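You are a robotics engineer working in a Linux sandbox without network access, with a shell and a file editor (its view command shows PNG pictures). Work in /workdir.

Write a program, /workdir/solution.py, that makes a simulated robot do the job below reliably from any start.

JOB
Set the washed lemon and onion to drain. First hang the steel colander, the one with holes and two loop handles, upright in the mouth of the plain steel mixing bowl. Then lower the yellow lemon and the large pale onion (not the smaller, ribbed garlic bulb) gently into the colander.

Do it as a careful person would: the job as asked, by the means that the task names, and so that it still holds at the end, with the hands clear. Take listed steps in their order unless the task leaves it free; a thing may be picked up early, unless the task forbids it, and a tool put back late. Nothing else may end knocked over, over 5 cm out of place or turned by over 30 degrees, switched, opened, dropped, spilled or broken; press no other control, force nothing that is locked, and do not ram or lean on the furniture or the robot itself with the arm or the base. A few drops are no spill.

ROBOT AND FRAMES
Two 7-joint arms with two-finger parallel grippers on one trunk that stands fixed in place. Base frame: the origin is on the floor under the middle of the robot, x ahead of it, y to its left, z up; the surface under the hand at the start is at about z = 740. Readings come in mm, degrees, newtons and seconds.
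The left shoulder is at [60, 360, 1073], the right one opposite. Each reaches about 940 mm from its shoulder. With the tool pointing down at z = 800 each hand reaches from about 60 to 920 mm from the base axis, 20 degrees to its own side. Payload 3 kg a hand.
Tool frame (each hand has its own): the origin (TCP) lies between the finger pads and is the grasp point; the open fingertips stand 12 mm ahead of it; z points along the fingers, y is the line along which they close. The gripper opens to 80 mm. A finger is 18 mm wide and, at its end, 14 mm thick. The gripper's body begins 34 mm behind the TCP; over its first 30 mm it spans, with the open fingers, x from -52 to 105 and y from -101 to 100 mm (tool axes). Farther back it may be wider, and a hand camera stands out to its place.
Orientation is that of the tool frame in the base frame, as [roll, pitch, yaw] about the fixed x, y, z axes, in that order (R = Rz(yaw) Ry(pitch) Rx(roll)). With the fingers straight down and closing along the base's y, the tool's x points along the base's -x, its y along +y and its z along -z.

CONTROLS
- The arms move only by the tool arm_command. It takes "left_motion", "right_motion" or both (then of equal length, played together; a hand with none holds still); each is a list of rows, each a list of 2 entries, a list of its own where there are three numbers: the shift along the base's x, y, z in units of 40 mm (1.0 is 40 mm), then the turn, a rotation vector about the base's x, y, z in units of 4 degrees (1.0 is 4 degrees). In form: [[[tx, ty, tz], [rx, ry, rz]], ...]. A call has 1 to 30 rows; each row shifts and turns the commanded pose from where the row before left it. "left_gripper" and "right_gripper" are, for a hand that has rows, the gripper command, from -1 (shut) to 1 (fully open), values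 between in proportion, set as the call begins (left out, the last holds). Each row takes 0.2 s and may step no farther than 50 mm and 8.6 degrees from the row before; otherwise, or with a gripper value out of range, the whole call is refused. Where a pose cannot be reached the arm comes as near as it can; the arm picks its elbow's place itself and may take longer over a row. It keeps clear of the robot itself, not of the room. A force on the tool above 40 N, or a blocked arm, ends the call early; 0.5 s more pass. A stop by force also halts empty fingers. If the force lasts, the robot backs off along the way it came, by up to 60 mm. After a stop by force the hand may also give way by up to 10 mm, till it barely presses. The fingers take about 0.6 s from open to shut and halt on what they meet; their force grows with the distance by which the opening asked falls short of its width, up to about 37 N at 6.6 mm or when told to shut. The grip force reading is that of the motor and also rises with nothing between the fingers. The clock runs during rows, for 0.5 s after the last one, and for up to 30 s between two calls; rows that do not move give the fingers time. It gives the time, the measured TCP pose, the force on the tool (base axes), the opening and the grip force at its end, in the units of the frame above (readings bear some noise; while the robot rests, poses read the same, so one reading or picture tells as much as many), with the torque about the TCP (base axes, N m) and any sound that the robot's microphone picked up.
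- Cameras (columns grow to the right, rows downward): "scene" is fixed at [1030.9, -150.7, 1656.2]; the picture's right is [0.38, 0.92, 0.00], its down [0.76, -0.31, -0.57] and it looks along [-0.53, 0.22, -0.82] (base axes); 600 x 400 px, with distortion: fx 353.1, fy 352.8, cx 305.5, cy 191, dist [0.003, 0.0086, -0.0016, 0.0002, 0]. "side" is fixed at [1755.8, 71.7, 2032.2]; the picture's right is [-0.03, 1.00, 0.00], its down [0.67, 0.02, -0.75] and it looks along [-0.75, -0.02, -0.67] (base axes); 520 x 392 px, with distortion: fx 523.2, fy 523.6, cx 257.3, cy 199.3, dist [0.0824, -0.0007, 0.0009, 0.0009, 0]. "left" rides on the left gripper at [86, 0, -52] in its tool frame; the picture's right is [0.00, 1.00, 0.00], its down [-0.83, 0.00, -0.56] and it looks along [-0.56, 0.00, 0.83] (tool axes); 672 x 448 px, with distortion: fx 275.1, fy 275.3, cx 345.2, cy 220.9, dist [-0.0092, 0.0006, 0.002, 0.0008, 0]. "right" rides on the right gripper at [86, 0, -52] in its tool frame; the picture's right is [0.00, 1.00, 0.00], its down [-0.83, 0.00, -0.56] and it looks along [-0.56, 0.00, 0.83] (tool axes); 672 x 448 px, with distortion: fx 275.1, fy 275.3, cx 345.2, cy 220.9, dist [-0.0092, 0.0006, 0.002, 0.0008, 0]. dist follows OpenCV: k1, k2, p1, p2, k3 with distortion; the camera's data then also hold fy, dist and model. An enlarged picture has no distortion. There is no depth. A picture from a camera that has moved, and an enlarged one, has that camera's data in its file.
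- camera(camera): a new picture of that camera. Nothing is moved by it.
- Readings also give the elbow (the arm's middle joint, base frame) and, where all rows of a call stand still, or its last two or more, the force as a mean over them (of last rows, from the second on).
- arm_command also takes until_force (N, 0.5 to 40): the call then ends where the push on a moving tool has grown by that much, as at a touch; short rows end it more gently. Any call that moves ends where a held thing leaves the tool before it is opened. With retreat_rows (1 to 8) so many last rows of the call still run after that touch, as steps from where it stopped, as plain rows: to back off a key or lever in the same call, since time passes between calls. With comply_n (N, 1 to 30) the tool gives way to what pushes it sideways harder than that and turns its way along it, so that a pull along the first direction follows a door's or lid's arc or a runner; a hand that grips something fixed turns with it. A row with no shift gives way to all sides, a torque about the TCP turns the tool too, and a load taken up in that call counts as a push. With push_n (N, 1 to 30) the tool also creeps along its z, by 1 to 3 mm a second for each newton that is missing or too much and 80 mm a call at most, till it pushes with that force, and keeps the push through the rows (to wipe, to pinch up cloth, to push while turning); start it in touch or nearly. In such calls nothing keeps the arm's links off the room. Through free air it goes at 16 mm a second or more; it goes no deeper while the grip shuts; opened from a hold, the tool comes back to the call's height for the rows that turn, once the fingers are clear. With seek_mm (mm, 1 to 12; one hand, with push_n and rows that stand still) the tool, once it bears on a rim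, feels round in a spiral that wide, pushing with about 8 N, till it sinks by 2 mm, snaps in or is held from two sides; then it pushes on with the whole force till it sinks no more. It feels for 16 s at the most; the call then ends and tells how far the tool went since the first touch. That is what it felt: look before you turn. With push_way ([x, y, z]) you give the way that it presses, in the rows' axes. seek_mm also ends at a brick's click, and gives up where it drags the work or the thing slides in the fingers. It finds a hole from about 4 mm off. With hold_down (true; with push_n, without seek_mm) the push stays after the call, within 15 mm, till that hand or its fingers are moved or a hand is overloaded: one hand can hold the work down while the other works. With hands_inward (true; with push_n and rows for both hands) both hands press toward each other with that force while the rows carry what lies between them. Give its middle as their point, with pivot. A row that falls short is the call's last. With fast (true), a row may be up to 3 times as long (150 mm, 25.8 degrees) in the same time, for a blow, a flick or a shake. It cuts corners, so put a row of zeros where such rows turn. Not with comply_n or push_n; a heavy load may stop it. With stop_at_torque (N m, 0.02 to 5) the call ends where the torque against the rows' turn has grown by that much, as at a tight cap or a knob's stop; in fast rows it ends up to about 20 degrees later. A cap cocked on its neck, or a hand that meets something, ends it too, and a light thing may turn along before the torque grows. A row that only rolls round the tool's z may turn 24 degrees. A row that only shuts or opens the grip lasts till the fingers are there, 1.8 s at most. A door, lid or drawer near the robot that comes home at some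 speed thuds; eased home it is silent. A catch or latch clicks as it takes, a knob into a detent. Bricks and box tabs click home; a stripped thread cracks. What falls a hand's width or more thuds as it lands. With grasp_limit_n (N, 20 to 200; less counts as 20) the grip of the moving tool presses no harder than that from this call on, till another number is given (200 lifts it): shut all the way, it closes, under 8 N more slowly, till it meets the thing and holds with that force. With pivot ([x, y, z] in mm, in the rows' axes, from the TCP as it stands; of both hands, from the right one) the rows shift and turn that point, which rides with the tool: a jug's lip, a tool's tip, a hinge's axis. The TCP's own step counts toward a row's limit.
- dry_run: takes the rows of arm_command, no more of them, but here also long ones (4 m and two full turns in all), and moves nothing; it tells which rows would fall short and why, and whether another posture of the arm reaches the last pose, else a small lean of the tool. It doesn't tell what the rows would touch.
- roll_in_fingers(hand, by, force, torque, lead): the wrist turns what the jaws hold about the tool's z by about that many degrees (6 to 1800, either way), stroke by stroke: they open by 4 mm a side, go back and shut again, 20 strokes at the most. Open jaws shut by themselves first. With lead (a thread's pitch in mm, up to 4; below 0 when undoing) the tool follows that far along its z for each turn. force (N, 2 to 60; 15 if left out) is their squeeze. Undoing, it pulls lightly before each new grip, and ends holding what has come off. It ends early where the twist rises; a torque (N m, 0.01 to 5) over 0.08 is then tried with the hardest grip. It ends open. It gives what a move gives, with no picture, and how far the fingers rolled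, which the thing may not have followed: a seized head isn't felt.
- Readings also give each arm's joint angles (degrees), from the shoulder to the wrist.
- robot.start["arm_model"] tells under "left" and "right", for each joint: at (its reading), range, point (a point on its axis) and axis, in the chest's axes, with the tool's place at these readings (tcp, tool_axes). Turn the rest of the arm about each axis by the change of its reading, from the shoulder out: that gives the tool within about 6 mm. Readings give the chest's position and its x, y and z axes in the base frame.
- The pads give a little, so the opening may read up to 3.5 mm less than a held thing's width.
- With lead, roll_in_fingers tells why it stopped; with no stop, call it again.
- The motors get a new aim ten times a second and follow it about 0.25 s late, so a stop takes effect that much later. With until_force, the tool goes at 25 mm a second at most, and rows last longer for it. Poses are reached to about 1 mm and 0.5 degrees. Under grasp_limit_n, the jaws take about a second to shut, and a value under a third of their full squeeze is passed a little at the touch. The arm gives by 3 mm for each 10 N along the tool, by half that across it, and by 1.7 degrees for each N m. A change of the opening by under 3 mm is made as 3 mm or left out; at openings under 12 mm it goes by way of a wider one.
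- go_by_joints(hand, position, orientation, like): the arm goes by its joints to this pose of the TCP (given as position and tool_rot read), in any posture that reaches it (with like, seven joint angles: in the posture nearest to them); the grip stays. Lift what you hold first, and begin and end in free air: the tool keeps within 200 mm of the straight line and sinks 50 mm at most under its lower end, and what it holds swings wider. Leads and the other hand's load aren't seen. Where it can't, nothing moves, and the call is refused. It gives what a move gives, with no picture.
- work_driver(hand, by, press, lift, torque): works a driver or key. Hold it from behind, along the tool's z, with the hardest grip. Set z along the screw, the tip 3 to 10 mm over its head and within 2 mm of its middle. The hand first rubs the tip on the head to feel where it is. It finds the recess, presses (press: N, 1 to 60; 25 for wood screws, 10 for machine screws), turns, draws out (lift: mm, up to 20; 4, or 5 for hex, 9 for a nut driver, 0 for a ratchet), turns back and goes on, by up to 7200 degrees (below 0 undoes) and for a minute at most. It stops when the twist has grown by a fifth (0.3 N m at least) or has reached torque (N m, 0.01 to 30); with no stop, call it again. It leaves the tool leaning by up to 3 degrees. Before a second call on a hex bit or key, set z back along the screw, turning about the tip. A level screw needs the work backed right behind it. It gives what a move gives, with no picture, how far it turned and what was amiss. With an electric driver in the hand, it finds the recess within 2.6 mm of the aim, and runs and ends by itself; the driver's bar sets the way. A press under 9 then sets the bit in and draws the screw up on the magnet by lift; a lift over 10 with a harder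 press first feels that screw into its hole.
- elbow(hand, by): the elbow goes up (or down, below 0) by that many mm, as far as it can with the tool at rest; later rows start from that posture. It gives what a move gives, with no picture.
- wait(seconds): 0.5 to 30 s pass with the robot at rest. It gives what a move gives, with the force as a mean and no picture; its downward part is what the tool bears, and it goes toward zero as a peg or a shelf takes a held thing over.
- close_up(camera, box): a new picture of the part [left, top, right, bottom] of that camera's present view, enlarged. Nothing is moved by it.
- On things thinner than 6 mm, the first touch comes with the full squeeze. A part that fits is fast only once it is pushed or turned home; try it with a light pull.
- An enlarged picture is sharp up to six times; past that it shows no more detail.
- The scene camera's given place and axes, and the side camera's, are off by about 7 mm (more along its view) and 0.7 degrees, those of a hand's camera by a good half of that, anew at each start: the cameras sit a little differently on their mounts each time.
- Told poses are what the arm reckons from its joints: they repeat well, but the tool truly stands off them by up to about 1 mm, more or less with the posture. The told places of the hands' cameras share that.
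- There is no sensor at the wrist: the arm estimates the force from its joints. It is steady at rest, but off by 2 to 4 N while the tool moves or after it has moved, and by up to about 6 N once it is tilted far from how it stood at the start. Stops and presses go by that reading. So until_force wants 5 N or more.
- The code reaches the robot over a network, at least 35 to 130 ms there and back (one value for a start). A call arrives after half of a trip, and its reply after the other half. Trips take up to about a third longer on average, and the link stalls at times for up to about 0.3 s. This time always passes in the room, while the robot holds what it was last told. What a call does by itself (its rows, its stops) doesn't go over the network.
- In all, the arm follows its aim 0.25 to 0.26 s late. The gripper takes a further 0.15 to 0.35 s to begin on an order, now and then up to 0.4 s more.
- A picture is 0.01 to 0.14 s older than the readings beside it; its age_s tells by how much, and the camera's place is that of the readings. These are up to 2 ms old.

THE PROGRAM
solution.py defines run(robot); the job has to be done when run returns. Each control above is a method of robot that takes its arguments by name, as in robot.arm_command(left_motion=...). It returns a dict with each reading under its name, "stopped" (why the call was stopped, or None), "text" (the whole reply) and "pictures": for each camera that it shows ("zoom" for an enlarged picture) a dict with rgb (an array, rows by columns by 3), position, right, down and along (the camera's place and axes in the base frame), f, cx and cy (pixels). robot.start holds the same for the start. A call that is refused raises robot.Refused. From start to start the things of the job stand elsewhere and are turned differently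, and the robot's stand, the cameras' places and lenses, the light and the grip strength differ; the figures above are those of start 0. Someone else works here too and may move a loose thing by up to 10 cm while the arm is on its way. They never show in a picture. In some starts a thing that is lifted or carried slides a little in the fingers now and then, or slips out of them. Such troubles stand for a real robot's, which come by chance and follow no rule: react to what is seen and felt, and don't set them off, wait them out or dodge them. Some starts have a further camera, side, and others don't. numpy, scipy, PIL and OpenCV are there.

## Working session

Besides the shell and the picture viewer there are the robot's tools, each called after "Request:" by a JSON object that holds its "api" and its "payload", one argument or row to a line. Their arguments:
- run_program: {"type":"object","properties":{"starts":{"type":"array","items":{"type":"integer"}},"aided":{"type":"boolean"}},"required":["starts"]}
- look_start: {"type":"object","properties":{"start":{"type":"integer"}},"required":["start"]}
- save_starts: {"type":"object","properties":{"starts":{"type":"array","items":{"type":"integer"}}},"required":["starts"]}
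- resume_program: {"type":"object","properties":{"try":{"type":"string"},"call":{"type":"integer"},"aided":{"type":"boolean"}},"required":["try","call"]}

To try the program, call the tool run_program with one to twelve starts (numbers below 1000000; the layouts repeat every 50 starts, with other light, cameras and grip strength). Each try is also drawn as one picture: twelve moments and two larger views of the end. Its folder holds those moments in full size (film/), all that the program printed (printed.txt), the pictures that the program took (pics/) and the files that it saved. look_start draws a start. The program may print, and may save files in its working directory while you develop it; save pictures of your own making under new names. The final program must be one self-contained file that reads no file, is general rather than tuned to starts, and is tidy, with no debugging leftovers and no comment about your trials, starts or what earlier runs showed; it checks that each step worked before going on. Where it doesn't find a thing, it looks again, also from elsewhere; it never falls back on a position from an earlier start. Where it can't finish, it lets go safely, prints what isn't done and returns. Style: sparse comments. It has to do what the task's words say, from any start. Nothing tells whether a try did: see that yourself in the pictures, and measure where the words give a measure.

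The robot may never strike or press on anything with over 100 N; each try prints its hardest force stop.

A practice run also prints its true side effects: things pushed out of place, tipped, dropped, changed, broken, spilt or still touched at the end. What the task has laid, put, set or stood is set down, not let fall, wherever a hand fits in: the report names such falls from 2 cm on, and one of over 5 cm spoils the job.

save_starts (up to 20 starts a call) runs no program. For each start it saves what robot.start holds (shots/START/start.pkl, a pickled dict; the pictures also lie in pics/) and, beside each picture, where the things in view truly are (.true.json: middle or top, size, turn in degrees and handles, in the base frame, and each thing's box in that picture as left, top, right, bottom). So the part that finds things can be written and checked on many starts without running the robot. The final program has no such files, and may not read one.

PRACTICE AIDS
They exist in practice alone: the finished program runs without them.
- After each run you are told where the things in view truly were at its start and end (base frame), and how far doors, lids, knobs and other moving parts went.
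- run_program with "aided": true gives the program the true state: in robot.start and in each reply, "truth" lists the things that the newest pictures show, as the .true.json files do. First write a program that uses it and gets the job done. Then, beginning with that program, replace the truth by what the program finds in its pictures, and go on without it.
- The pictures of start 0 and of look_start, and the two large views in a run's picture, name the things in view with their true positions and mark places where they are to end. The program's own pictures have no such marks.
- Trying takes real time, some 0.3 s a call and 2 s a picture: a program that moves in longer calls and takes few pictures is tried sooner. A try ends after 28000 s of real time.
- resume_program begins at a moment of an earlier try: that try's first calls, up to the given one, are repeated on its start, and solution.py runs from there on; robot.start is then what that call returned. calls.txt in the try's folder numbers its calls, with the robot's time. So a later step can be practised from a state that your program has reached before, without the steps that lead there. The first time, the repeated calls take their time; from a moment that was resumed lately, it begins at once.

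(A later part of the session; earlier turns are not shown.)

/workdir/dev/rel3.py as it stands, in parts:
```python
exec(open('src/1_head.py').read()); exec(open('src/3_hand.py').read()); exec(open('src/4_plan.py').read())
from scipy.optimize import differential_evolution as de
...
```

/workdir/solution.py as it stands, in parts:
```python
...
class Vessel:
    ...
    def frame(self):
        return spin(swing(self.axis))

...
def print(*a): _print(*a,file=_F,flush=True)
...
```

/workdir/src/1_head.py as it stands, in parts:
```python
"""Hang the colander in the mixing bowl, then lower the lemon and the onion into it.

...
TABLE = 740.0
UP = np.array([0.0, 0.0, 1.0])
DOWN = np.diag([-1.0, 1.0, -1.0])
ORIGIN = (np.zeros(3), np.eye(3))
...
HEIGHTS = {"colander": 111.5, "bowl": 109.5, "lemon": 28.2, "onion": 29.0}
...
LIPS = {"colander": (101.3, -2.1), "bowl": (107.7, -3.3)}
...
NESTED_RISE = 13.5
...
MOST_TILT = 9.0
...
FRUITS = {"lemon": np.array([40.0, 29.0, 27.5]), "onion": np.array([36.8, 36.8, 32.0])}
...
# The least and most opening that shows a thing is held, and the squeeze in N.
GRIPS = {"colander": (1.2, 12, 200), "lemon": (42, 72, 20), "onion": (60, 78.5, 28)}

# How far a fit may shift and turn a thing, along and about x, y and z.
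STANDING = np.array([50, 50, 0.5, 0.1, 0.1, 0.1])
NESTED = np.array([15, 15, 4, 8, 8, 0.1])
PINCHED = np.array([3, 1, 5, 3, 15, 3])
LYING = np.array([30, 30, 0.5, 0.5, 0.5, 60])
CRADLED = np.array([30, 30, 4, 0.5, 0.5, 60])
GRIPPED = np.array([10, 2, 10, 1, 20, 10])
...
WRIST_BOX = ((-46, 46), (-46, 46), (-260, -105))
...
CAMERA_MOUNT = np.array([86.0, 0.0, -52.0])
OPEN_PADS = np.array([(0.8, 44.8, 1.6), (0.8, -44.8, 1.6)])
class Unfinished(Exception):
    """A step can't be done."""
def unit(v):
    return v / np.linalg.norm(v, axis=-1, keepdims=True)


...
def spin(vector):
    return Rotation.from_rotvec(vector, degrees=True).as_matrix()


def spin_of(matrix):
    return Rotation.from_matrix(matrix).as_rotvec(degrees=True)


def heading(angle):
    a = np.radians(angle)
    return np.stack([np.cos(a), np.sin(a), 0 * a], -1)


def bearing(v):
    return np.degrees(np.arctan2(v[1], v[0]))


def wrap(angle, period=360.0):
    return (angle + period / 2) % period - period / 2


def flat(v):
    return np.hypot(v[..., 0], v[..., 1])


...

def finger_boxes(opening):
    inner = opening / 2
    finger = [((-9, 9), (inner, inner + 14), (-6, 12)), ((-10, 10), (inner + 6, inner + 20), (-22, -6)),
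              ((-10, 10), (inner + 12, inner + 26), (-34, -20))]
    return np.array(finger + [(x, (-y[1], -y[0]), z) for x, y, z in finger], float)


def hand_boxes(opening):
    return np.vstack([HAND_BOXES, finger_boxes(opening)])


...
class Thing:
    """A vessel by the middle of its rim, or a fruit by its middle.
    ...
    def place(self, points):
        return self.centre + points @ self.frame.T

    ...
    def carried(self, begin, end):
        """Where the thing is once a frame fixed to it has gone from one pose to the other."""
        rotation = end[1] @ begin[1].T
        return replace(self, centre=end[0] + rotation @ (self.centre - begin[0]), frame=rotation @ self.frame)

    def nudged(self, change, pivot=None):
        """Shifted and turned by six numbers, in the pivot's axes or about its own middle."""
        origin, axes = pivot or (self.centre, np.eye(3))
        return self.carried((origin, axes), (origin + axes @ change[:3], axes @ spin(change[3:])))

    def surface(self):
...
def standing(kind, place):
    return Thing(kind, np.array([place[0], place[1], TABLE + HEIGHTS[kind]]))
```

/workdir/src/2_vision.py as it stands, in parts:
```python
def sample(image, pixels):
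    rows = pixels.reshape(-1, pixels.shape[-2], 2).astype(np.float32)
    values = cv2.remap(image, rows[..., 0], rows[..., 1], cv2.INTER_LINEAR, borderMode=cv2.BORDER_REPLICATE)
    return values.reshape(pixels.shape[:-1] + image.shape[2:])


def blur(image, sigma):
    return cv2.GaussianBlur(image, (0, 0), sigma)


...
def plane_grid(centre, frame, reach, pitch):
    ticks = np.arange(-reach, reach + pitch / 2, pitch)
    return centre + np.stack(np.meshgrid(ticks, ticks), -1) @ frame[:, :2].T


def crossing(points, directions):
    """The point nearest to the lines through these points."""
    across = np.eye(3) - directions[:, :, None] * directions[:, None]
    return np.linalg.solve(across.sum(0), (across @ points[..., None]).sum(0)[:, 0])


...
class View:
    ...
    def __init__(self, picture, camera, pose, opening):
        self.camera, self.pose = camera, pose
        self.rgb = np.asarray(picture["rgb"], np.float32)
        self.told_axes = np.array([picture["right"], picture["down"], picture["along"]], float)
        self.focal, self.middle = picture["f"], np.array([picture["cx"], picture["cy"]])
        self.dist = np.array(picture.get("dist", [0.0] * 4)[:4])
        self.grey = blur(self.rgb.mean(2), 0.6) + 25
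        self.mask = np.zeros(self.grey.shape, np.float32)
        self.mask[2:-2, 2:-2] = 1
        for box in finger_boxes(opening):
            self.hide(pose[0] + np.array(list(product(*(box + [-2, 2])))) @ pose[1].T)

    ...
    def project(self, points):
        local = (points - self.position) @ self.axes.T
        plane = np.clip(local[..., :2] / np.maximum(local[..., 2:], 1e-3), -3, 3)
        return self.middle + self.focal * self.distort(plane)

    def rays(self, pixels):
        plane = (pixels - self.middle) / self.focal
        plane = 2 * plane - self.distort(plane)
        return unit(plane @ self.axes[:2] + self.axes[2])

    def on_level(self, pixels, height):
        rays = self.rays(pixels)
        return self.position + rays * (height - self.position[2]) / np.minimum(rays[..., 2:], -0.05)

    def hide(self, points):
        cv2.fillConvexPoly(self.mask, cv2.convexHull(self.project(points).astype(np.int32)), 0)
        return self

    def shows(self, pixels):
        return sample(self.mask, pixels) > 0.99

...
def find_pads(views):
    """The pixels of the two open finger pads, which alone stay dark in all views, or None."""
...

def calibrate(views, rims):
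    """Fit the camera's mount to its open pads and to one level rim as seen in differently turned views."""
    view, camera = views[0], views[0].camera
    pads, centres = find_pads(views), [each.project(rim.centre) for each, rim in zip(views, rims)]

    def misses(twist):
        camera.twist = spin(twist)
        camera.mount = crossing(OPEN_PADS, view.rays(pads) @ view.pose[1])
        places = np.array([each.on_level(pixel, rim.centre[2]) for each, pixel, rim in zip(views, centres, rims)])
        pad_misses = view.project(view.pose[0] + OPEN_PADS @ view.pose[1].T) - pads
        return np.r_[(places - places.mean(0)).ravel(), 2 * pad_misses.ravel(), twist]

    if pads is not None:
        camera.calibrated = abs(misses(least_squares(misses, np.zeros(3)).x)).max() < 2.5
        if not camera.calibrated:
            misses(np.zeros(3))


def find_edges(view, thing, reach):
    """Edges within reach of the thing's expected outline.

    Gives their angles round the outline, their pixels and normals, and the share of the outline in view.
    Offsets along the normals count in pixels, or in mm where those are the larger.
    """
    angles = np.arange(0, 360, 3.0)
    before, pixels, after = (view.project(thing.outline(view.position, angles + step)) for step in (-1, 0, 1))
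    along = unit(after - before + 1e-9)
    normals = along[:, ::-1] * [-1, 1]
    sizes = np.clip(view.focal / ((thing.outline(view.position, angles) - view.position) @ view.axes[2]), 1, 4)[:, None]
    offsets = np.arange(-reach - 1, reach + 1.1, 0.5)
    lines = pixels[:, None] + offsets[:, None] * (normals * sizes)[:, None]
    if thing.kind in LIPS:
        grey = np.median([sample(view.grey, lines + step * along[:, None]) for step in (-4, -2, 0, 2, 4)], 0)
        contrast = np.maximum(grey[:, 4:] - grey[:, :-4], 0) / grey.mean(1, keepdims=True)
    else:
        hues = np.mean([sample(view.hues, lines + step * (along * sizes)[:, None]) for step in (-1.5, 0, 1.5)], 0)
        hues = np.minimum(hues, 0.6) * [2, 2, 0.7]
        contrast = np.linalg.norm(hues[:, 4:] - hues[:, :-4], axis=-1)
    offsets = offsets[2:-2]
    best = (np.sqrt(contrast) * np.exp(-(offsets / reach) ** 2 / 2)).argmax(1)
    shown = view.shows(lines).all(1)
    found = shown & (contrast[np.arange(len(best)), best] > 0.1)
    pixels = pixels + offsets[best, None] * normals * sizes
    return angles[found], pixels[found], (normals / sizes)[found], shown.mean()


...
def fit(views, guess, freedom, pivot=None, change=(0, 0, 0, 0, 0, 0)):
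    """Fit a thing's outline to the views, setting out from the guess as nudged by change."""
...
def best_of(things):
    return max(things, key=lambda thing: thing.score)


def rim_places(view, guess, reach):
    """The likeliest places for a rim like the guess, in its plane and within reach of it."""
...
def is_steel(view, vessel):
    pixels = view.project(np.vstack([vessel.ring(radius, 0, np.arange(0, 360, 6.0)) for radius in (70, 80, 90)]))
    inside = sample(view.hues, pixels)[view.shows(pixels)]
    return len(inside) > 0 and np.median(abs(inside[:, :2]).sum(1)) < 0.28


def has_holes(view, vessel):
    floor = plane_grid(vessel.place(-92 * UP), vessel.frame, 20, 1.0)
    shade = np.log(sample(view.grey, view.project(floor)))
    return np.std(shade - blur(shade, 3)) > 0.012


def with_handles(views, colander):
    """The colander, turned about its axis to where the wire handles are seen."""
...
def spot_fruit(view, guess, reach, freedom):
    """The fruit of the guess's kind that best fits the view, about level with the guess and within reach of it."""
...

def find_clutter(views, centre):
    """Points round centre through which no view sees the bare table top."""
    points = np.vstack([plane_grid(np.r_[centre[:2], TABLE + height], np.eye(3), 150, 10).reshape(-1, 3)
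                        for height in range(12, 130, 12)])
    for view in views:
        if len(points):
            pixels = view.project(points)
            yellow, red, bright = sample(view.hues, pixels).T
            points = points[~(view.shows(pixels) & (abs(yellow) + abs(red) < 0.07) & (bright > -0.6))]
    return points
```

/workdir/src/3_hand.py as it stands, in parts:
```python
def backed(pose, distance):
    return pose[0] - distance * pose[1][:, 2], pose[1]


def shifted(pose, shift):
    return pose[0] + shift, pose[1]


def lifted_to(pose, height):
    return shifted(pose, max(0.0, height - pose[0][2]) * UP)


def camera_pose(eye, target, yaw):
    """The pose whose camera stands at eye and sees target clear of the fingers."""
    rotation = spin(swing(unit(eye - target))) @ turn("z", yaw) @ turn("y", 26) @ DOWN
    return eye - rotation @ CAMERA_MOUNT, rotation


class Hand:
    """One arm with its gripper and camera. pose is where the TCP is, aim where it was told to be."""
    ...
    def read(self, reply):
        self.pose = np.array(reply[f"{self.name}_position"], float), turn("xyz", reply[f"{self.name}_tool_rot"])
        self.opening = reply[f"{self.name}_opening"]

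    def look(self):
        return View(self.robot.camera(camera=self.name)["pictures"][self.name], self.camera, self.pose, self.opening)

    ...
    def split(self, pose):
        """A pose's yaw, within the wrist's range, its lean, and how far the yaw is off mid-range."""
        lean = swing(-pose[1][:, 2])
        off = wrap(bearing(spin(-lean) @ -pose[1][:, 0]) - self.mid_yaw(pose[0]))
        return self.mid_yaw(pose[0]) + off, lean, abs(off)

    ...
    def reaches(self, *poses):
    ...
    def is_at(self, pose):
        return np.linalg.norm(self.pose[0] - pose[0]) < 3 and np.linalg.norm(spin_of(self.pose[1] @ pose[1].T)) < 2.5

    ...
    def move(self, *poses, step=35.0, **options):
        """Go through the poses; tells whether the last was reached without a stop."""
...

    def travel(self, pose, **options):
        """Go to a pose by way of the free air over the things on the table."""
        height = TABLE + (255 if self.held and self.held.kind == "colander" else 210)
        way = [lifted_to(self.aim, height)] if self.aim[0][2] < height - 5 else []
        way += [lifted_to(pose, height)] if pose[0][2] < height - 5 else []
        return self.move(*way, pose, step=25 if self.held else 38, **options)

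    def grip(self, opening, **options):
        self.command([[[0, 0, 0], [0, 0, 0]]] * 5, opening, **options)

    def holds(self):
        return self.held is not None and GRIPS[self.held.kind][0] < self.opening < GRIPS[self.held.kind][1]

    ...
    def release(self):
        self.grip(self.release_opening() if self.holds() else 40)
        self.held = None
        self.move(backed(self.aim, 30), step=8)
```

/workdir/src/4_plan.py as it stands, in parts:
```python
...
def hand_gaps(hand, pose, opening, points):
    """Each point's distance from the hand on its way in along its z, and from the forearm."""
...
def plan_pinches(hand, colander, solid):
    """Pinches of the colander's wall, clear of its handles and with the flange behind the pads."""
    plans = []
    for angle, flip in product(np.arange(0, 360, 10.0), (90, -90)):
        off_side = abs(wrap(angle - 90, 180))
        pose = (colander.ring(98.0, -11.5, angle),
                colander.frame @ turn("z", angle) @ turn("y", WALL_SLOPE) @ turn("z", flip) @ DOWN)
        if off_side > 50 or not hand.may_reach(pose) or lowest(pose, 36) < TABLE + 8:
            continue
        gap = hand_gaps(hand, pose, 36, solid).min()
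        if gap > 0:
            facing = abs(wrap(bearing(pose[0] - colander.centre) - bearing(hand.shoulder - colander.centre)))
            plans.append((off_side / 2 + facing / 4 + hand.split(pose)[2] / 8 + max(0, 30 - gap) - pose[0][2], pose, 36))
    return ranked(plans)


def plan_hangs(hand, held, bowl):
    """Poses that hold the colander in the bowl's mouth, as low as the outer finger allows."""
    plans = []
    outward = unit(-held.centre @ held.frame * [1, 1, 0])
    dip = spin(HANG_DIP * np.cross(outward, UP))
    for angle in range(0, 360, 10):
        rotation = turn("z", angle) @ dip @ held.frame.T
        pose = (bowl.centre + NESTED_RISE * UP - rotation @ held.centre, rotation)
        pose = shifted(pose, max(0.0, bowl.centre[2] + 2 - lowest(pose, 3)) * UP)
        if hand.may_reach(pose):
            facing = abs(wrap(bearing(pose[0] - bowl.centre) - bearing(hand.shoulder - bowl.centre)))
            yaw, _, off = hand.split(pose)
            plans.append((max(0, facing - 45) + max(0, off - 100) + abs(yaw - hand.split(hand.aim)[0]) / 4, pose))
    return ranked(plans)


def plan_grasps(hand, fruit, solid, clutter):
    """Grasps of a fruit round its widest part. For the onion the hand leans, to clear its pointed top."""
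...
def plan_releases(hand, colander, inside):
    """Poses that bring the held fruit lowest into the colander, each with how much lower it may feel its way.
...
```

```bash
cd /workdir && cat > src/5_job.py <<'EOF'
def reachable(hand, plans, way_in):
    """The first of the best few plans whose pose the hand can reach along way_in(pose), or None."""
    return next((plan for plan in plans[:25] if hand.reaches(*way_in(plan[0]))), None)


def alike(pose, other, distance, angle):
    return np.linalg.norm(pose[0] - other[0]) < distance and np.linalg.norm(spin_of(pose[1] @ other[1].T)) < angle


class Job:
    """seen holds each thing as it was last seen, inside the fruit in the colander, failed the grips not to try again."""

    def __init__(self, robot):
        self.hands = Hand(robot, "left"), Hand(robot, "right")
        self.seen, self.inside, self.failed = {}, [], []
        self.todo = ["colander", *FRUITS]

    def other(self, hand):
        return self.hands[hand is self.hands[0]]

    def look_from(self, hand, poses):
        self.other(hand).park()
        pose = next((pose for pose in poses if hand.reaches(pose)), None)
        return hand.look() if pose and hand.travel(pose, opening=80) else None

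    def look_down(self, hand, centre, back, yaw):
        """A view from over centre and at least back nearer to the shoulder, with the wrist turned inward by yaw."""
        outward = bearing(centre - hand.shoulder)
        eyes = [centre + 330 * UP - distance * heading(outward) for distance in range(back, back + 300, 50)]
        return self.look_from(hand, [camera_pose(eye, centre, outward - yaw * hand.side) for eye in eyes])

    def search(self):
        """Views of the table from one lookout after another, each with the place it looks at."""
        for (eye, target), hand in product(LOOKOUTS, self.hands):
            eye, target = np.array([eye, target]) * [1, hand.side, 1] + TABLE * UP
            view = self.look_from(hand, [camera_pose(eye, target, 0)])
            if view:
                yield view, target

    def survey(self):
        things = [thing for view, target in islice(self.search(), 2) for kind in HEIGHTS
                  for thing in sightings(view, standing(kind, target), 400)]
        self.seen = {thing.kind: thing for thing in sorted(things, key=lambda thing: thing.score)}

    def leads(self, kind):
        if kind in self.seen:
            yield from [self.seen[kind]] * 2
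        for view, target in self.search():
            yield from sightings(view, standing(kind, target), 400)

    def examine(self, hand, lead):
        """The thing near the lead as two views from above show it, and those views; or None."""
        above = self.look_down(hand, lead.centre, 0, 15)
        guess = above and likeliest(above, lead, 130)
        aslant = guess and self.look_down(hand, guess.centre, 130, -45)
        if not aslant:
            return None
        views = [above, aslant]
        if not hand.camera.calibrated and guess.kind in LIPS:
            views += filter(None, [self.look_down(hand, guess.centre, 0, 85)])
            calibrate(views, guess)
        thing = recognise(views, guess)
        return thing and (thing, views)

    def locate(self, kind):
        """Find a thing and look at it closely. Gives the hand that looked, and its views."""
        for lead in self.leads(kind):
            hand = min(self.hands, key=lambda hand: flat(hand.shoulder - lead.centre))
            found = self.examine(hand, lead)
            if found:
                self.seen[kind], views = found
                return hand, views
        raise Unfinished(f"the {kind} is nowhere to be seen")

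    def check(self):
        """Look at the colander and note what is still to do."""
        hand, views = self.locate("colander")
        colander, bowl = self.seen["colander"], self.seen["bowl"]
        in_bowl = flat(colander.centre - bowl.centre) < 130
        hangs = in_bowl and abs(colander.centre[2] - bowl.centre[2] - NESTED_RISE) < 6 and colander.tilt < MOST_TILT
        if hangs:
            self.seen["bowl"] = standing("bowl", colander.centre)
        self.inside = fruit_in(views, colander) if in_bowl else []
        self.todo = ["colander"] * (not hangs) + [kind for kind in FRUITS if kind not in {f.kind for f in self.inside}]
        return hand, views

    def plan_grips(self, hand, thing, views):
        solid = self.seen["bowl"].surface()
        if thing.kind == "colander":
            return plan_pinches(hand, thing, solid)
        neighbours = [fruit for kind in FRUITS if kind != thing.kind and kind in self.todo
                      for fruit in sightings(views[0], standing(kind, thing.centre), 220)]
        solid = np.vstack([solid] + [each.surface() for each in [self.seen["colander"], *neighbours]])
        return plan_grasps(hand, thing, solid, find_clutter(views, thing))

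    def approach(self, hand, thing, pose, opening):
        """Close in on a grip, with another look at each stage. Gives the thing in the tool frame, or None if it's off."""
        planned, stages = thing, STAGES[thing.kind]
        freedom = LYING if thing.kind in FRUITS else STANDING
        if not hand.travel(backed(pose, stages[0]), opening=opening):
            return None
        for distance, nearer in zip(stages, stages[1:]):
            found = fit([hand.look()], thing, freedom)
            if found.score < 0.5 or found.distance(planned) > 9:
                return None
            pose, thing = shifted(pose, found.centre - thing.centre), replace(thing, centre=found.centre)
            if not hand.move(backed(pose, distance), backed(pose, nearer), step=5, until_force=6):
                return None
        found = fit([hand.look()], thing, freedom)
        return thing.carried(pose, ORIGIN) if found.score > 0.25 and found.distance(thing) < 9 else None

    def pick_up(self, nearer, views, kind):
        """Take a thing that the views have just shown. Gives the hand that holds it, or None."""
        thing, distance = self.seen[kind], STAGES[kind][0]
        for hand in (nearer, self.other(nearer)):
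            plans = [plan for plan in self.plan_grips(hand, thing, views)
                     if not any(alike(plan[0], pose, 25, 20) for pose in self.failed)]
            plan = reachable(hand, plans, lambda pose: (hand.aloft(backed(pose, distance)), backed(pose, distance), pose))
            if plan:
                break
        else:
            raise Unfinished(f"there is no safe grip on the {kind}")
        self.other(hand).park()
        held = self.approach(hand, thing, *plan)
        if held and hand.take(held):
            away = (thing.centre - self.seen["bowl"].centre) * [1, 1, 0]
            away = unit(away) * max(0.0, 185 - flat(away)) if kind in FRUITS else 0
            hand.move(shifted(hand.aim, 12 * UP), shifted(hand.aim, 60 * UP + away), step=8)
            return hand
        self.failed.append(plan[0])
        hand.move(backed(plan[0], distance), step=15)
        return None

    def watch(self, hand, vessel):
        """A view of the vessel from the hand that doesn't carry, with the carrying one masked out."""
        watcher, target = self.other(hand), vessel.centre + 25 * UP
        poses = [camera_pose(target + 335 * UP - distance * heading(-yaw * watcher.side), target, -yaw * watcher.side)
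                 for distance, yaw in product((420, 350), (100, 80, 60))]
        if not watcher.is_at(poses[0]):
            pose = next((pose for pose in poses if watcher.reaches(pose)), watcher.aim)
            watcher.travel(pose)
        view = watcher.look()
        for box in np.vstack([hand_boxes(hand.opening), [WRIST_BOX]]):
            view.hide(corners(box, hand.pose))
        return view

    def unchanged(self, hand, kind):
        """Whether the load and the vessel of that kind are seen where they were taken to be. Notes any change."""
        load, vessel = hand.load(), self.seen[kind]
        views = [self.watch(hand, vessel), hand.look()]
        slid = refit_load(views, load, hand.pose)
        for view in views:
            view.hide((slid or load).surface())
        found = refit_vessel(views, vessel)
        if slid:
            hand.held = slid.carried(hand.pose, ORIGIN)
        if found and found.distance(vessel) > 4:
            self.seen[kind] = found
            self.inside = [fruit.nudged(np.r_[found.centre - vessel.centre, 0, 0, 0]) for fruit in self.inside]
            return False
        return bool(found) and not slid

    def deliver(self, hand):
        """Lower the load into its vessel and let go; if that fails, put it back."""
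        kind = "bowl" if hand.held.kind == "colander" else "colander"
        for attempt in range(TRIES):
            if not hand.holds():
                break
            vessel = self.seen[kind]
            plans = plan_hangs(hand, vessel) if kind == "bowl" else plan_releases(hand, vessel, self.inside)
            plan = reachable(hand, plans, lambda pose: (hand.aloft(pose), pose))
            if not plan:
                break
            pose, depth = plan
            if (hand.travel(hand.aloft(pose)) and self.unchanged(hand, kind)
                    and hand.move(shifted(pose, 45 * UP), step=5, until_force=6) and self.unchanged(hand, kind)):
                hand.move(shifted(pose, -depth * UP), step=2, until_force=5)
                if hand.pose[0][2] - pose[0][2] < 8 + 3 * attempt:
                    self.seen[hand.held.kind] = hand.load()
                    hand.release()
                    return
            hand.grip(0)
        load = hand.load() if not hand.holds() else hand.load(hand.taken_at)
        self.seen[load.kind] = standing(load.kind, load.centre)
        hand.put_back()

    def work(self):
        self.survey()
        self.locate("bowl")
        tries = dict.fromkeys(self.todo, 0)
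        hand, views = self.check()
        while self.todo:
            kind = self.todo[0]
            tries[kind] += 1
            if tries[kind] > TRIES:
                raise Unfinished(f"{TRIES} tries at the {kind} failed")
            if kind in FRUITS:
                hand, views = self.locate(kind)
            carrier = self.pick_up(hand, views, kind)
            if carrier:
                self.deliver(carrier)
            if carrier or kind == "colander":
                hand, views = self.check()

    def clear_hands(self):
        for hand in sorted(self.hands, key=lambda hand: hand.held is None):
            if hand.held:
                hand.put_back()
            hand.park()


def run(robot):
    job = Job(robot)
    try:
        job.work()
        print("The colander hangs in the bowl, with the lemon and the onion in it.")
    except (Unfinished, robot.Refused) as trouble:
        print(f"Not done: placing the {', the '.join(job.todo)}, because {trouble}.")
    finally:
        job.clear_hands()
EOF
python3 - <<'EOF'
import re
def sub(f,a,b):
    s=open(f).read(); assert s.count(a)==1,(f,a,s.count(a)); open(f,'w').write(s.replace(a,b))
H='src/1_head.py';V='src/2_vision.py';D='src/3_hand.py';P='src/4_plan.py'
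sub(H,'''GRIPS = {"colander": (1.2, 12, 200), "lemon": (42, 72, 20), "onion": (60, 78.5, 28)}
''','''GRIPS = {"colander": (1.2, 12, 200), "lemon": (42, 72, 20), "onion": (60, 78.5, 28)}
# How far back from a grip the hand stops for another look.
STAGES = {"colander": (130, 36, 0), "lemon": (120, 55, 0), "onion": (120, 55, 0)}
# Where the left camera stands and what it looks at in a search, with heights over the table. The right one mirrors it.
LOOKOUTS = [((500, 220, 520), (560, 220, 0)), ((630, 190, 450), (780, 190, 0)),
            ((480, 480, 460), (600, 620, 0)), ((420, 300, 400), (600, 0, 0))]
TRIES = 6
''')
sub(H,'''NESTED = np.array([15, 15, 4, 8, 8, 0.1])
''','''ROUGH = np.array([50, 50, 4, 0.5, 0.5, 0.1])
LOOSE = np.array([30, 30, 10, 12, 12, 0.1])
''')
sub(H,'''def finger_boxes(opening):''','''def corners(box, pose):
    return pose[0] + np.array(list(product(*box))) @ pose[1].T


def finger_boxes(opening):''')
sub(V,'''            self.hide(pose[0] + np.array(list(product(*(box + [-2, 2])))) @ pose[1].T)''','''            self.hide(corners(box + [-2, 2], pose))''')
s=open(V).read()
a=s.index('def calibrate('); b=s.index('def find_edges(')
s=s[:a]+s[b:]
a=s.index('def find_clutter(')
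s=s[:a]+'''def sightings(view, guess, reach):
    """What looks like the guess and stands on the table within reach of it, the likeliest first."""
    if guess.kind in FRUITS:
        things = [spot_fruit(view, guess, reach, LYING)]
    else:
        things = [fit([view], place, ROUGH) for place in rim_places(view, guess, reach)]
        things = [thing for thing in things if is_steel(view, thing)]
    return sorted((thing for thing in things if thing.score > 0.5), key=lambda thing: -thing.score)


def likeliest(view, lead, reach):
    """What comes nearest to the lead's look within reach of it, or None."""
    if lead.kind in FRUITS:
        things = sightings(view, standing(lead.kind, lead.centre), reach)
    else:
        things = [fit([view], place, ROUGH) for place in rim_places(view, replace(lead, frame=np.eye(3)), reach)]
    return best_of(things) if things else None


def calibrate(views, guess):
    """Fit the camera's mount to its open pads and to a standing vessel as seen in differently turned views."""
    view, camera = views[0], views[0].camera
    pads = find_pads(views)
    rims = [best_of(fit([each], place, ROUGH) for place in [guess, *rim_places(each, guess, 30)]) for each in views]
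    centres = [each.project(rim.centre) for each, rim in zip(views, rims)]

    def misses(twist):
        camera.twist = spin(twist)
        camera.mount = crossing(OPEN_PADS, view.rays(pads) @ view.pose[1])
        places = np.array([each.on_level(pixel, TABLE + HEIGHTS[guess.kind]) for each, pixel in zip(views, centres)])
        pad_misses = view.project(view.pose[0] + OPEN_PADS @ view.pose[1].T) - pads
        return np.r_[(places - places.mean(0)).ravel(), 2 * pad_misses.ravel(), twist]

    if pads is not None:
        camera.calibrated = abs(misses(least_squares(misses, np.zeros(3)).x)).max() < 2.5
        if not camera.calibrated:
            misses(np.zeros(3))


def recognise(views, guess):
    """The thing as fitted to several views, or None if they don't bear the guess out."""
    if guess.kind in FRUITS:
        fruit = fit(views, guess, CRADLED)
        return fruit if fruit.score > 0.65 and -6 < fruit.rise < 30 else None
    colander = guess.kind == "colander"
    vessel = fit(views, standing(guess.kind, guess.centre), STANDING)
    if vessel.score > 0.85:
        if not is_steel(views[0], vessel) or has_holes(views[0], vessel) != colander:
            return None
    elif colander:
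        vessel = best_of(fit(views, replace(guess, frame=np.eye(3)), LOOSE, change=np.r_[0, 0, 0, tilt * heading(angle)])
                         for tilt, angle in product((4, 12, 24), range(0, 360, 60)))
    if vessel.score < 0.7:
        return None
    return with_handles(views, vessel) if colander else vessel


def fruit_in(views, colander):
    found = []
    for kind in FRUITS:
        guesses = [spot_fruit(view, Thing(kind, colander.centre - 60 * UP), 70, CRADLED) for view in views[:2]]
        fruit = best_of(guesses)
        if fruit.score > 0.45 and flat(fruit.centre - colander.centre) < 75:
            found.append(fruit)
    return found


def refit_load(views, load, pose):
    """The load anew if it is seen to have slid in the fingers, or None. The views are from aside and from its hand."""
    if load.kind in FRUITS:
        found = fit(views[1:], load, GRIPPED, pose)
        return found if found.score > 0.6 and found.distance(load) > 8 else None
    found = best_of(fit(views[:1], load, PINCHED, pose, (0, 0, 0, 0, angle, 0)) for angle in (0, -10, 10))
    turned = np.linalg.norm(spin_of(found.frame @ load.frame.T))
    return found if found.score > 0.7 and (found.distance(load) > 6 or turned > 4) else None


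def refit_vessel(views, vessel):
    """The vessel where it was or was pushed to, or None."""
    found = fit(views, vessel, STANDING)
    if found.score < 0.7:
        found = best_of([found] + [fit(views, place, STANDING) for place in rim_places(views[0], vessel, 130)])
    return found if found.score > 0.5 else None


def find_clutter(views, fruit):
    """The tops of the columns round the fruit through which no view sees the bare table top."""
    feet = plane_grid(np.r_[fruit.centre[:2], TABLE], np.eye(3), 150, 10).reshape(-1, 3)
    feet = feet[flat(feet - fruit.centre) > 55]
    points = feet + np.arange(5, 130, 10)[:, None, None] * UP
    filled = np.ones(points.shape[:2], bool)
    for view in views:
        pixels = view.project(points)
        yellow, red, bright = np.moveaxis(sample(view.hues, pixels), -1, 0)
        filled &= ~(view.shows(pixels) & (abs(yellow) + abs(red) < 0.07) & (bright > -0.6))
    heights = 10 * filled.cumprod(0).sum(0)
    return (feet + heights[:, None] * UP)[heights > 0]
'''
open(V,'w').write(s)
sub(D,'''    def travel(self, pose, **options):
        """Go to a pose by way of the free air over the things on the table."""
        height = TABLE + (255 if self.held and self.held.kind == "colander" else 210)
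        way = [lifted_to(self.aim, height)] if self.aim[0][2] < height - 5 else []
        way += [lifted_to(pose, height)] if pose[0][2] < height - 5 else []
        return self.move(*way, pose, step=25 if self.held else 38, **options)
''','''    def aloft(self, pose):
        """The pose raised into the free air over the things on the table."""
        height = TABLE + (255 if self.held and self.held.kind == "colander" else 200)
        return shifted(pose, max(0.0, height - pose[0][2]) * UP)

    def travel(self, pose, **options):
        way = [self.aloft(end) for end in (self.aim, pose) if self.aloft(end)[0][2] > end[0][2] + 5]
        return self.move(*way, pose, step=25 if self.held else 38, **options)

    def park(self):
        rest = self.shoulder + [320, 70 * self.side, 50], DOWN
        if not self.is_at(rest):
            self.travel(rest)
''')
sub(D,'''def lifted_to(pose, height):
    return shifted(pose, max(0.0, height - pose[0][2]) * UP)
''','''def alike(pose, other, distance, angle):
    return np.linalg.norm(pose[0] - other[0]) < distance and np.linalg.norm(spin_of(pose[1] @ other[1].T)) < angle
''')
sub('src/5_job.py','''def alike(pose, other, distance, angle):
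    return np.linalg.norm(pose[0] - other[0]) < distance and np.linalg.norm(spin_of(pose[1] @ other[1].T)) < angle


''','')
sub(D,'''        return np.linalg.norm(self.pose[0] - pose[0]) < 3 and np.linalg.norm(spin_of(self.pose[1] @ pose[1].T)) < 2.5''','''        return alike(self.pose, pose, 3, 2.5)''')
sub(D,'''    def holds(self):''','''    def take(self, thing):
        """Shut on a thing, given in the tool frame; open again if the opening shows that it isn't held."""
        opening = self.opening
        self.held, self.taken_at = thing, self.aim
        self.grip(0, grasp_limit_n=GRIPS[thing.kind][2])
        if not self.holds():
            self.held = None
            self.grip(opening)
        return self.holds()

    def holds(self):''')
s=open(D).read()
s+='''
    def put_back(self):
        if self.holds():
            self.travel(shifted(self.taken_at, 60 * UP))
            self.move(shifted(self.aim, (self.taken_at[0][2] - self.aim[0][2]) * UP), step=3, until_force=5)
        self.release()
'''
open(D,'w').write(s)
sub(P,'''def plan_hangs(hand, held, bowl):
    """Poses that hold the colander in the bowl's mouth, as low as the outer finger allows."""
    plans = []
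''','''def plan_hangs(hand, bowl):
    """Poses that hold the colander in the bowl's mouth, as low as the outer finger allows, with no depth to spare."""
    plans, held = [], hand.held
''')
sub(P,'''abs(yaw - hand.split(hand.aim)[0]) / 4, pose))''','''abs(yaw - hand.split(hand.aim)[0]) / 4, pose, 0))''')
sub(P,'''        gap = hand_gaps(hand, pose, 36, solid).min()
''','''        gap = min(hand_gaps(hand, pose, opening, solid).min() for opening in (36, 3))
''')
EOF
cat > dev/spy.py <<'EOF'


# ---------------- development only ----------------
import pickle, time, traceback
np.set_printoptions(precision=1,suppress=True,linewidth=200)
_F=open('dev.txt','w'); _S=None
def log(*a): print(f"{_S.last.get('clock',0):6.1f}",*a,file=_F,flush=True)
NAMES=dict(colander='colander',bowl='steel mixing bowl',lemon='lemon',onion='onion')
class Spy:
    def __init__(s,robot):
        s.r=robot; s.start=robot.start; s.Refused=robot.Refused; s.T={}; s.log=[]; s.tag='start'; s.last={}; s.take(robot.start); s.n=0
    def take(s,o):
        s.last.update({k:v for k,v in o.items() if k not in('pictures','truth','text')})
        for t in o.get('truth',[]): s.T[t['name']]=t
        for c,p in o.get('pictures',{}).items():
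            if c in('left','right'): s.log.append(dict(tag=s.tag,cam=c,pic=p,read=dict(s.last),truth=o.get('truth')))
    def __getattr__(s,n):
        def f(**k):
            o=getattr(s.r,n)(**k); s.take(o); s.n+=1
            if n=='arm_command':
                h='left' if 'left_motion' in k else 'right'
                if o['stopped']: log('  STOP',s.n,h,o[h+'_position'],o[h+'_opening'],o['stopped'][:110])
                extra={a:b for a,b in o.items() if 'sound' in a or 'heard' in a or 'micro' in a}
                if extra: log('  SOUND',extra)
            if n=='dry_run' and 'fall short' in o['text']: log('  DRY',o['text'][:160].replace('\n',' '))
            return o
        return f
def show(t):
    if t is None: return 'None'
    s=f"{t.kind} {t.centre} s{t.score:.2f} tilt{t.tilt:.1f} yaw{bearing(t.frame[:,0]):.0f}"
    T=_S.T.get(NAMES[t.kind])
    if T: s+=f" | err {t.centre-np.array(T['centre'])-[0,0,dict(colander=55.3,bowl=54.5,onion=-10,lemon=0)[t.kind]]} yaw{wrap(bearing(t.frame[:,0])-T['yaw'],180):.0f} T{T.get('tilt')}"
    return s
def hook(owner,name,before=None,after=None):
    g=globals(); f=g[name] if owner is None else getattr(owner,name)
    def w(*a,**k):
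        if before: before(*a,**k)
        t=time.process_time(); r=f(*a,**k)
        if after: after(r,time.process_time()-t,*a,**k)
        return r
    if owner is None: g[name]=w
    else: setattr(owner,name,w)
def tag(t): _S.tag=t
def truth(): return ' '.join(f"{k[:3]}{_S.T[n]['centre']}t{_S.T[n].get('tilt')}" for k,n in NAMES.items() if n in _S.T)
hook(Job,'survey',lambda j:tag('survey'),lambda r,t,j:[log('survey',show(x)) for x in j.seen.values()])
hook(Job,'examine',lambda j,h,l:(tag('ex_'+l.kind),log('examine',h.name,l.kind,l.centre,'pic',len(_S.log))),lambda r,t,j,h,l:log('  ->',show(r and r[0]),f'{t:.1f}s'))
hook(None,'calibrate',None,lambda r,t,v,g:log('  calib',v[0].camera.calibrated,spin_of(v[0].camera.twist),v[0].camera.mount-CAMERA_MOUNT))
hook(None,'has_holes',None,lambda r,t,view,vessel:log('  holes',r,round(float((lambda s:np.std(s-blur(s,3)))(np.log(sample(view.grey,view.project(plane_grid(vessel.place(-92*UP),vessel.frame,20,1.0)))))),4)))
hook(Job,'check',None,lambda r,t,j:(log('check',j.todo),[log('  inside',show(f)) for f in j.inside]))
def _ap(j,h,t,p,o):
    tag('app_'+t.kind); log('approach',h.name,t.kind,p[0],h.split(p),'pic',len(_S.log)); _S.verbose=True
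def _ap2(r,t,*a): _S.verbose=False; log('  ->',r and r.centre)
hook(Job,'approach',_ap,_ap2)
Spy.verbose=False
hook(None,'fit',None,lambda r,t,*a,**k:_S.verbose and log('    fit',show(r)))
hook(Hand,'take',None,lambda r,t,h,th:log('take',r,h.opening,'call',_S.n))
def _un(j,h,k): tag('rev_'+h.held.kind); log('review',h.name,h.pose[0],h.opening,'pic',len(_S.log),'load',show(h.load())); _S.verbose=True
def _un2(r,t,*a): _S.verbose=False; log('  ->',r)
hook(Job,'unchanged',_un,_un2)
def _pl(r,t,h,*a): log('plans',len(r),f'{t:.1f}s',r and (r[0][0][0],h.split(r[0][0]),r[0][1]))
for n in('plan_pinches','plan_hangs','plan_grasps','plan_releases'): hook(None,n,None,_pl)
def _rel(h):
    log('release',h.name,h.pose[0],h.opening,h.held and h.load().centre,'call',_S.n)
    if _S.T: tag('release'); h.look(); log('  truth',truth())
hook(Hand,'release',_rel)
hook(Hand,'put_back',lambda h:log('PUT BACK',h.holds()))
hook(Hand,'move',None,lambda r,t,h,*p,**k:r or log('  move failed',h.name,h.pose[0],'goal',p[-1][0],np.linalg.norm(spin_of(h.pose[1]@p[-1][1].T)).round(1)))
_run=run
def run(robot):
    global _S
    _S=Spy(robot)
    try: _run(_S)
    except BaseException: log(traceback.format_exc()); raise
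    finally:
        log('END',_S.n,'calls',len(_S.log),'pics',truth()); pickle.dump(_S.log,open('log.pkl','wb'))
EOF
cat > build.sh <<'EOF'
#!/bin/bash
# build.sh [dev]
cd /workdir
python3 - "$@" <<'PY'
import glob,sys
s='\n\n\n'.join(open(f).read().strip('\n') for f in sorted(glob.glob('src/*.py')))+'\n'
if 'dev' in sys.argv: s+=open('dev/spy.py').read()
open('solution.py','w').write(s); compile(s,'solution.py','exec'); print(len(s.splitlines()),'lines')
PY
EOF
chmod +x build.sh; ./build.sh dev; df -h /workdir | tail -1; du -sh runs
```

```text
1097 lines
/dev/vda        252G  2.4G   79G   3% /
855M	runs
```

Request:
{"api": "run_program", "payload": {
  "starts": [2],
  "aided": true
}}

```text
start 2: the program ran to its end; ended at 259 s after 156 calls; force stops 0; side effects: none; picture: runs/011_start2/film.png
truly, at the start (base frame, mm): colander middle [470.0, 200.0, 796.0], turned 90.0 degrees; mixing bowl top [457.0, -225.0, 744.0], turned -174.0 degrees; lemon middle [771.0, -250.0, 768.0], turned -171.0 degrees; onion middle [644.0, -218.0, 779.0], turned 63.0 degrees; tomato middle [632.0, -424.0, 788.0]; steel mixing bowl middle [457.0, -225.0, 795.0], turned -174.0 degrees; mushroom middle [737.0, -434.0, 782.0], turned 37.0 degrees; tomato middle [638.0, -520.0, 788.0]; piece of mozzarella middle [720.0, 359.0, 754.0], turned 71.0 degrees; piece of mozzarella middle [673.0, 409.0, 754.0], turned 114.0 degrees; cherry tomato middle [750.0, -470.0, 776.0], turned 30.0 degrees; basil leaf middle [704.0, 391.0, 752.0], turned 140.0 degrees; wooden spoon middle [740.0, -326.0, 747.0], turned 0.0 degrees; plain pizza base middle [740.0, 120.0, 750.0], turned 80.0 degrees; pizza pan middle [740.0, 120.0, 747.0], turned 0.0 degrees; wooden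 board middle [740.0, -475.0, 751.0], turned 0.0 degrees
truly, at the end (base frame, mm): colander middle [458.0, -225.0, 808.0], turned 81.0 degrees; mixing bowl top [457.0, -225.0, 744.0], turned -173.0 degrees; lemon middle [485.0, -251.0, 799.0], turned -111.0 degrees; onion middle [447.0, -199.0, 814.0], turned -20.0 degrees; steel mixing bowl middle [457.0, -225.0, 795.0], turned -173.0 degrees; tomato middle [632.0, -424.0, 788.0]; tomato middle [638.0, -520.0, 788.0]
The colander hangs in the bowl, with the lemon and the onion in it.
```

```bash
cd /workdir && cat runs/011_start2/dev.txt
```

```text
  10.1 survey colander [ 455.2 -227.3  867.3] s1.00 tilt0.1 yaw-0 | err [ -14.8 -427.3   16. ] yaw90 T0
  10.1 survey onion [ 637.9 -221.5  769. ] s1.00 tilt0.0 yaw0 | err [-6.1 -3.5 -0. ] yaw-63 T0
  10.1 survey lemon [ 760.  -254.2  768.2] s0.97 tilt0.0 yaw10 | err [-11.   -4.2   0.2] yaw1 T0
  10.1 survey bowl [ 453.1 -227.9  847.2] s1.00 tilt0.0 yaw-0 | err [-3.9 -2.9 -2.3] yaw-6 T0
  10.1 examine right bowl [ 453.1 -227.9  847.2] pic 4
  22.8   calib True [ 0.2 -0.3  0.3] [-0.8  2.5 -4.5]
  22.8   holes False 0.0047
  22.8   -> bowl [ 456.6 -224.4  849.9] s1.00 tilt0.0 yaw0 | err [-0.4  0.6  0.4] yaw-6 T0 0.4s
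  22.8 examine right colander [ 455.2 -227.3  867.3] pic 7
  30.8   -> None 1.0s
  30.8 examine right colander [ 455.2 -227.3  867.3] pic 9
  39.1   -> None 1.0s
  45.5 examine left colander [471.5 196.2 857.2] pic 12
  58.5   calib True [ 0.1 -0.1 -0.1] [0.6 2.9 6.4]
  58.5   holes True 0.0651
  58.5   -> colander [469.6 199.9 851.7] s1.00 tilt0.0 yaw90 | err [-0.4 -0.1  0.4] yaw0 T0 0.5s
  58.5 check ['colander', 'lemon', 'onion']
  58.5 plans 30 0.0s (array([371.6, 199.9, 840.2]), (np.float64(-89.9998906040626), array([ -0., -12.,   0.]), np.float64(17.79084094175903)), 36)
  58.5 approach left colander [371.6 199.9 840.2] (np.float64(-89.9998906040626), array([ -0., -12.,   0.]), np.float64(17.79084094175903)) pic 15
  61.1     fit colander [469.2 200.5 851.7] s1.00 tilt0.0 yaw90 | err [-0.8  0.5  0.4] yaw0 T0
  65.7     fit colander [467.4 209.1 851.7] s0.17 tilt0.0 yaw90 | err [-19.6 -77.9   0.4] yaw-1 T0
  65.7   -> None
  68.2 examine left colander [469.6 199.9 851.7] pic 17
  76.0   holes True 0.0643
  76.0   -> colander [487.1 286.8 851.7] s1.00 tilt0.0 yaw90 | err [ 0.1 -0.2  0.4] yaw-1 T0 0.2s
  76.0 check ['colander', 'lemon', 'onion']
  76.0 plans 32 0.0s (array([389.1, 286.8, 840.2]), (np.float64(-90.00039018777761), array([  0., -12.,   0.]), np.float64(32.440801122137)), 36)
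  76.0 approach left colander [389.1 286.8 840.2] (np.float64(-90.00039018777761), array([  0., -12.,   0.]), np.float64(32.440801122137)) pic 19
  81.2     fit colander [486.8 287.3 851.8] s0.99 tilt0.0 yaw90 | err [-0.2  0.3  0.5] yaw-1 T0
  85.9     fit colander [487.  287.7 851.8] s0.86 tilt0.0 yaw90 | err [-0.   0.7  0.5] yaw-1 T0
  89.1     fit colander [486.9 290.1 851.8] s0.56 tilt0.0 yaw90 | err [-0.1  3.1  0.5] yaw-1 T0
  89.1   -> [ 0.  98.2  9.1]
  91.2 take True 2.6 call 63
  94.2 plans 22 0.0s (array([ 359.6, -207.4,  866.2]), (np.float64(-100.00000000000003), array([-1.6, -9.4,  0. ]), np.float64(7.171976786678442)), 0)
 100.4 review left [ 359.6 -206.9  995.1] 2.6 pic 22 load colander [ 456.5 -223.7 1002.7] s1.00 tilt2.3 yaw80 | err [2.5 1.3 1.4] yaw0 T3
 104.8     fit colander [ 455.6 -226.2 1002.4] s0.79 tilt2.8 yaw79 | err [ 1.6 -1.2  1.1] yaw-1 T3
 104.8     fit colander [ 455.6 -226.1 1002.3] s0.80 tilt2.9 yaw79 | err [ 1.6 -1.1  1. ] yaw-1 T3
 104.8     fit colander [ 455.6 -226.2 1002.5] s0.79 tilt2.9 yaw79 | err [ 1.6 -1.2  1.2] yaw-1 T3
 104.8     fit bowl [ 455.6 -224.7  849.8] s0.89 tilt0.0 yaw-0 | err [-1.4  0.3  0.3] yaw-6 T0
 104.8   -> True
 109.0 review left [ 359.6 -206.6  911.5] 2.6 pic 24 load colander [ 456.6 -223.4  918.9] s1.00 tilt2.4 yaw80 | err [2.6 0.6 0.6] yaw0 T3
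 109.0     fit colander [ 455.5 -225.9  919.1] s0.85 tilt2.7 yaw79 | err [ 1.5 -1.9  0.8] yaw-1 T3
 109.0     fit colander [ 455.6 -225.9  919. ] s0.85 tilt2.7 yaw79 | err [ 1.6 -1.9  0.7] yaw-1 T3
 109.0     fit colander [ 455.6 -225.8  919. ] s0.85 tilt2.7 yaw79 | err [ 1.6 -1.8  0.7] yaw-1 T3
 109.0     fit bowl [ 455.6 -226.   849.7] s0.99 tilt0.0 yaw-0 | err [-1.4 -1.   0.2] yaw-6 T0
 109.0   -> True
 114.4 release left [ 360.1 -206.5  865.5] 2.6 [ 457.1 -223.3  872.9] call 74
 114.4   truth col[455.0, -224.0, 817.0]t3 bow[457.0, -225.0, 795.0]t0 lem[771.0, -250.0, 768.0]t0 oni[644.0, -218.0, 779.0]t0
 118.2 examine right colander [ 457.1 -223.3  872.9] pic 27
 131.5   -> colander [ 461.5 -225.6  863. ] s1.00 tilt4.6 yaw82 | err [ 3.5 -0.6 -0.3] yaw1 T4 0.9s
 131.5 check ['lemon', 'onion']
 131.5 examine right lemon [ 760.  -254.2  768.2] pic 29
 138.8   -> lemon [ 768.1 -249.7  764.6] s0.98 tilt0.1 yaw-173 | err [-2.9  0.3 -3.4] yaw-2 T0 0.2s
 138.8 plans 198 0.4s (array([ 768.1, -249.7,  765.6]), (np.float64(10.0), array([ 0., -0.,  0.]), np.float64(43.84329803429077)), np.float64(74.55879946174969))
 138.8 approach right lemon [ 768.1 -249.7  765.6] (np.float64(10.0), array([ 0., -0.,  0.]), np.float64(43.84329803429077)) pic 31
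 143.0     fit lemon [ 768.3 -250.4  764.5] s0.89 tilt0.2 yaw-173 | err [-2.7 -0.4 -3.5] yaw-2 T0
 146.4     fit lemon [ 769.5 -250.   764.5] s0.94 tilt0.2 yaw-172 | err [-1.5  0.  -3.5] yaw-1 T0
 149.5     fit lemon [ 772.6 -250.6  764.5] s0.78 tilt0.2 yaw-175 | err [ 1.6 -0.6 -3.5] yaw-4 T0
 149.5   -> [0. 0. 1.]
 152.4 take True 53.8 call 98
 155.4 plans 10 0.2s (array([ 482.8, -248.6,  807.4]), (np.float64(71.36510747085424), array([-14.3, -10.3,   0. ]), np.float64(11.607685992818546)), np.float64(3.0))
 160.4 review right [ 483.4 -249.5  939.8] 53.8 pic 34 load lemon [ 483.6 -249.7  938.8] s0.98 tilt17.8 yaw-113 | err [ 0.6 -0.7 -4.2] yaw-2 T17
 164.8     fit lemon [ 483.3 -251.3  939.3] s0.99 tilt26.1 yaw-114 | err [-0.7 -2.3 -3.7] yaw-3 T17
 164.8     fit colander [ 461.1 -225.7  863. ] s0.99 tilt4.6 yaw82 | err [ 3.1 -0.7 -0.3] yaw1 T4
 164.8   -> True
 169.2 review right [ 483.6 -250.4  852. ] 53.8 pic 36 load lemon [ 483.8 -250.6  851. ] s0.98 tilt17.8 yaw-113 | err [-0.2 -0.6 -4. ] yaw-3 T17
 169.2     fit lemon [ 483.8 -251.9  851.4] s1.00 tilt26.9 yaw-113 | err [-0.2 -1.9 -3.6] yaw-3 T17
 169.2     fit colander [ 461.  -226.3  862.9] s1.00 tilt4.6 yaw82 | err [ 3.  -1.3 -0.4] yaw1 T4
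 169.2   -> True
 174.8 release right [ 483.6 -250.6  804.1] 53.8 [ 483.8 -250.8  803.1] call 109
 174.8   truth col[458.0, -225.0, 808.0]t4 bow[457.0, -225.0, 795.0]t0 lem[484.0, -250.0, 806.0]t17 oni[644.0, -218.0, 779.0]t0
 178.6 examine right colander [ 461.5 -225.6  863. ] pic 39
 190.8   -> colander [ 461.5 -225.4  863.2] s1.00 tilt4.3 yaw82 | err [ 3.5 -0.4 -0.1] yaw1 T4 0.9s
 190.8 check ['onion']
 190.8   inside lemon [ 483.4 -253.9  801.6] s1.00 tilt0.0 yaw65 | err [-0.6 -2.9  2.6] yaw-4 T14
 190.8 examine right onion [ 637.9 -221.5  769. ] pic 41
 199.4   -> onion [ 643.3 -217.6  768.3] s1.00 tilt0.0 yaw0 | err [-0.7  0.4 -0.7] yaw-63 T0 0.2s
 199.4 plans 331 0.9s (array([ 644.6, -215.2,  771.8]), (np.float64(59.999999999999986), array([-32.9,  19. ,   0. ]), np.float64(1.0974429359884255)), 80)
 199.4 approach right onion [ 644.6 -215.2  771.8] (np.float64(59.999999999999986), array([-32.9,  19. ,   0. ]), np.float64(1.0974429359884255)) pic 43
 206.1     fit onion [ 644.2 -217.5  768.3] s1.00 tilt0.0 yaw-0 | err [ 0.2  0.5 -0.7] yaw-63 T0
 209.8     fit onion [ 643.7 -217.9  768.4] s1.00 tilt0.0 yaw-0 | err [-0.3  0.1 -0.6] yaw-63 T0
 213.2     fit onion [ 643.6 -218.6  768.3] s1.00 tilt0.0 yaw0 | err [-0.4  0.4 -0.7] yaw-63 T1
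 213.2   -> [ 0.  -0.   4.5]
 215.2 take True 72.8 call 133
 218.4 plans 10 0.4s (array([ 450.1, -194.2,  818.7]), (np.float64(-10.019473842891571), array([19.2,  6.7, -0. ]), np.float64(78.04260021814284)), np.float64(3.0))
 224.6 review right [ 451.6 -196.2  939.5] 72.8 pic 46 load onion [ 451.1 -194.7  935.3] s1.00 tilt32.4 yaw-75 | err [8.1 2.3 1.3] yaw-56 T40
 229.0     fit onion [ 447.8 -195.1  938.5] s1.00 tilt34.4 yaw-76 | err [3.8 1.9 4.5] yaw-57 T40
 229.0     fit colander [ 461.2 -225.4  863.2] s0.99 tilt4.3 yaw82 | err [ 3.2 -0.4 -0.1] yaw1 T4
 229.0   -> True
 233.0 review right [ 451.5 -196.   862.7] 72.8 pic 48 load onion [ 451.  -194.5  858.5] s1.00 tilt32.4 yaw-75 | err [8.  2.5 1.5] yaw-56 T40
 233.0     fit onion [ 448.4 -194.2  860.1] s1.00 tilt31.3 yaw-73 | err [5.4 2.8 3.1] yaw-54 T40
 233.0     fit colander [ 461.3 -226.1  863.3] s1.00 tilt4.3 yaw82 | err [ 3.3 -1.1 -0. ] yaw1 T4
 233.0   -> True
 238.6 release right [ 452.  -196.   814.8] 72.8 [ 451.5 -194.5  810.6] call 144
 238.6   truth col[458.0, -225.0, 808.0]t4 bow[457.0, -225.0, 795.0]t0 lem[484.0, -251.0, 799.0]t14 oni[444.0, -196.0, 819.0]t40
 242.2 examine right colander [ 461.5 -225.4  863.2] pic 51
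 255.5   -> colander [ 461.2 -225.7  863. ] s1.00 tilt4.3 yaw82 | err [ 3.2 -0.7 -0.3] yaw1 T4 0.8s
 255.5 check []
 255.5   inside lemon [ 484.3 -254.3  801.1] s1.00 tilt0.0 yaw66 | err [-0.7 -3.3  2.1] yaw-3 T14
 255.5   inside onion [ 452.4 -193.9  802.9] s0.97 tilt0.0 yaw0 | err [ 5.4  5.1 -1.1] yaw20 T37
 259.2 END 156 calls 53 pics col[458.0, -225.0, 808.0]t4 bow[457.0, -225.0, 795.0]t0 lem[485.0, -251.0, 799.0]t14 oni[447.0, -199.0, 814.0]t37
```

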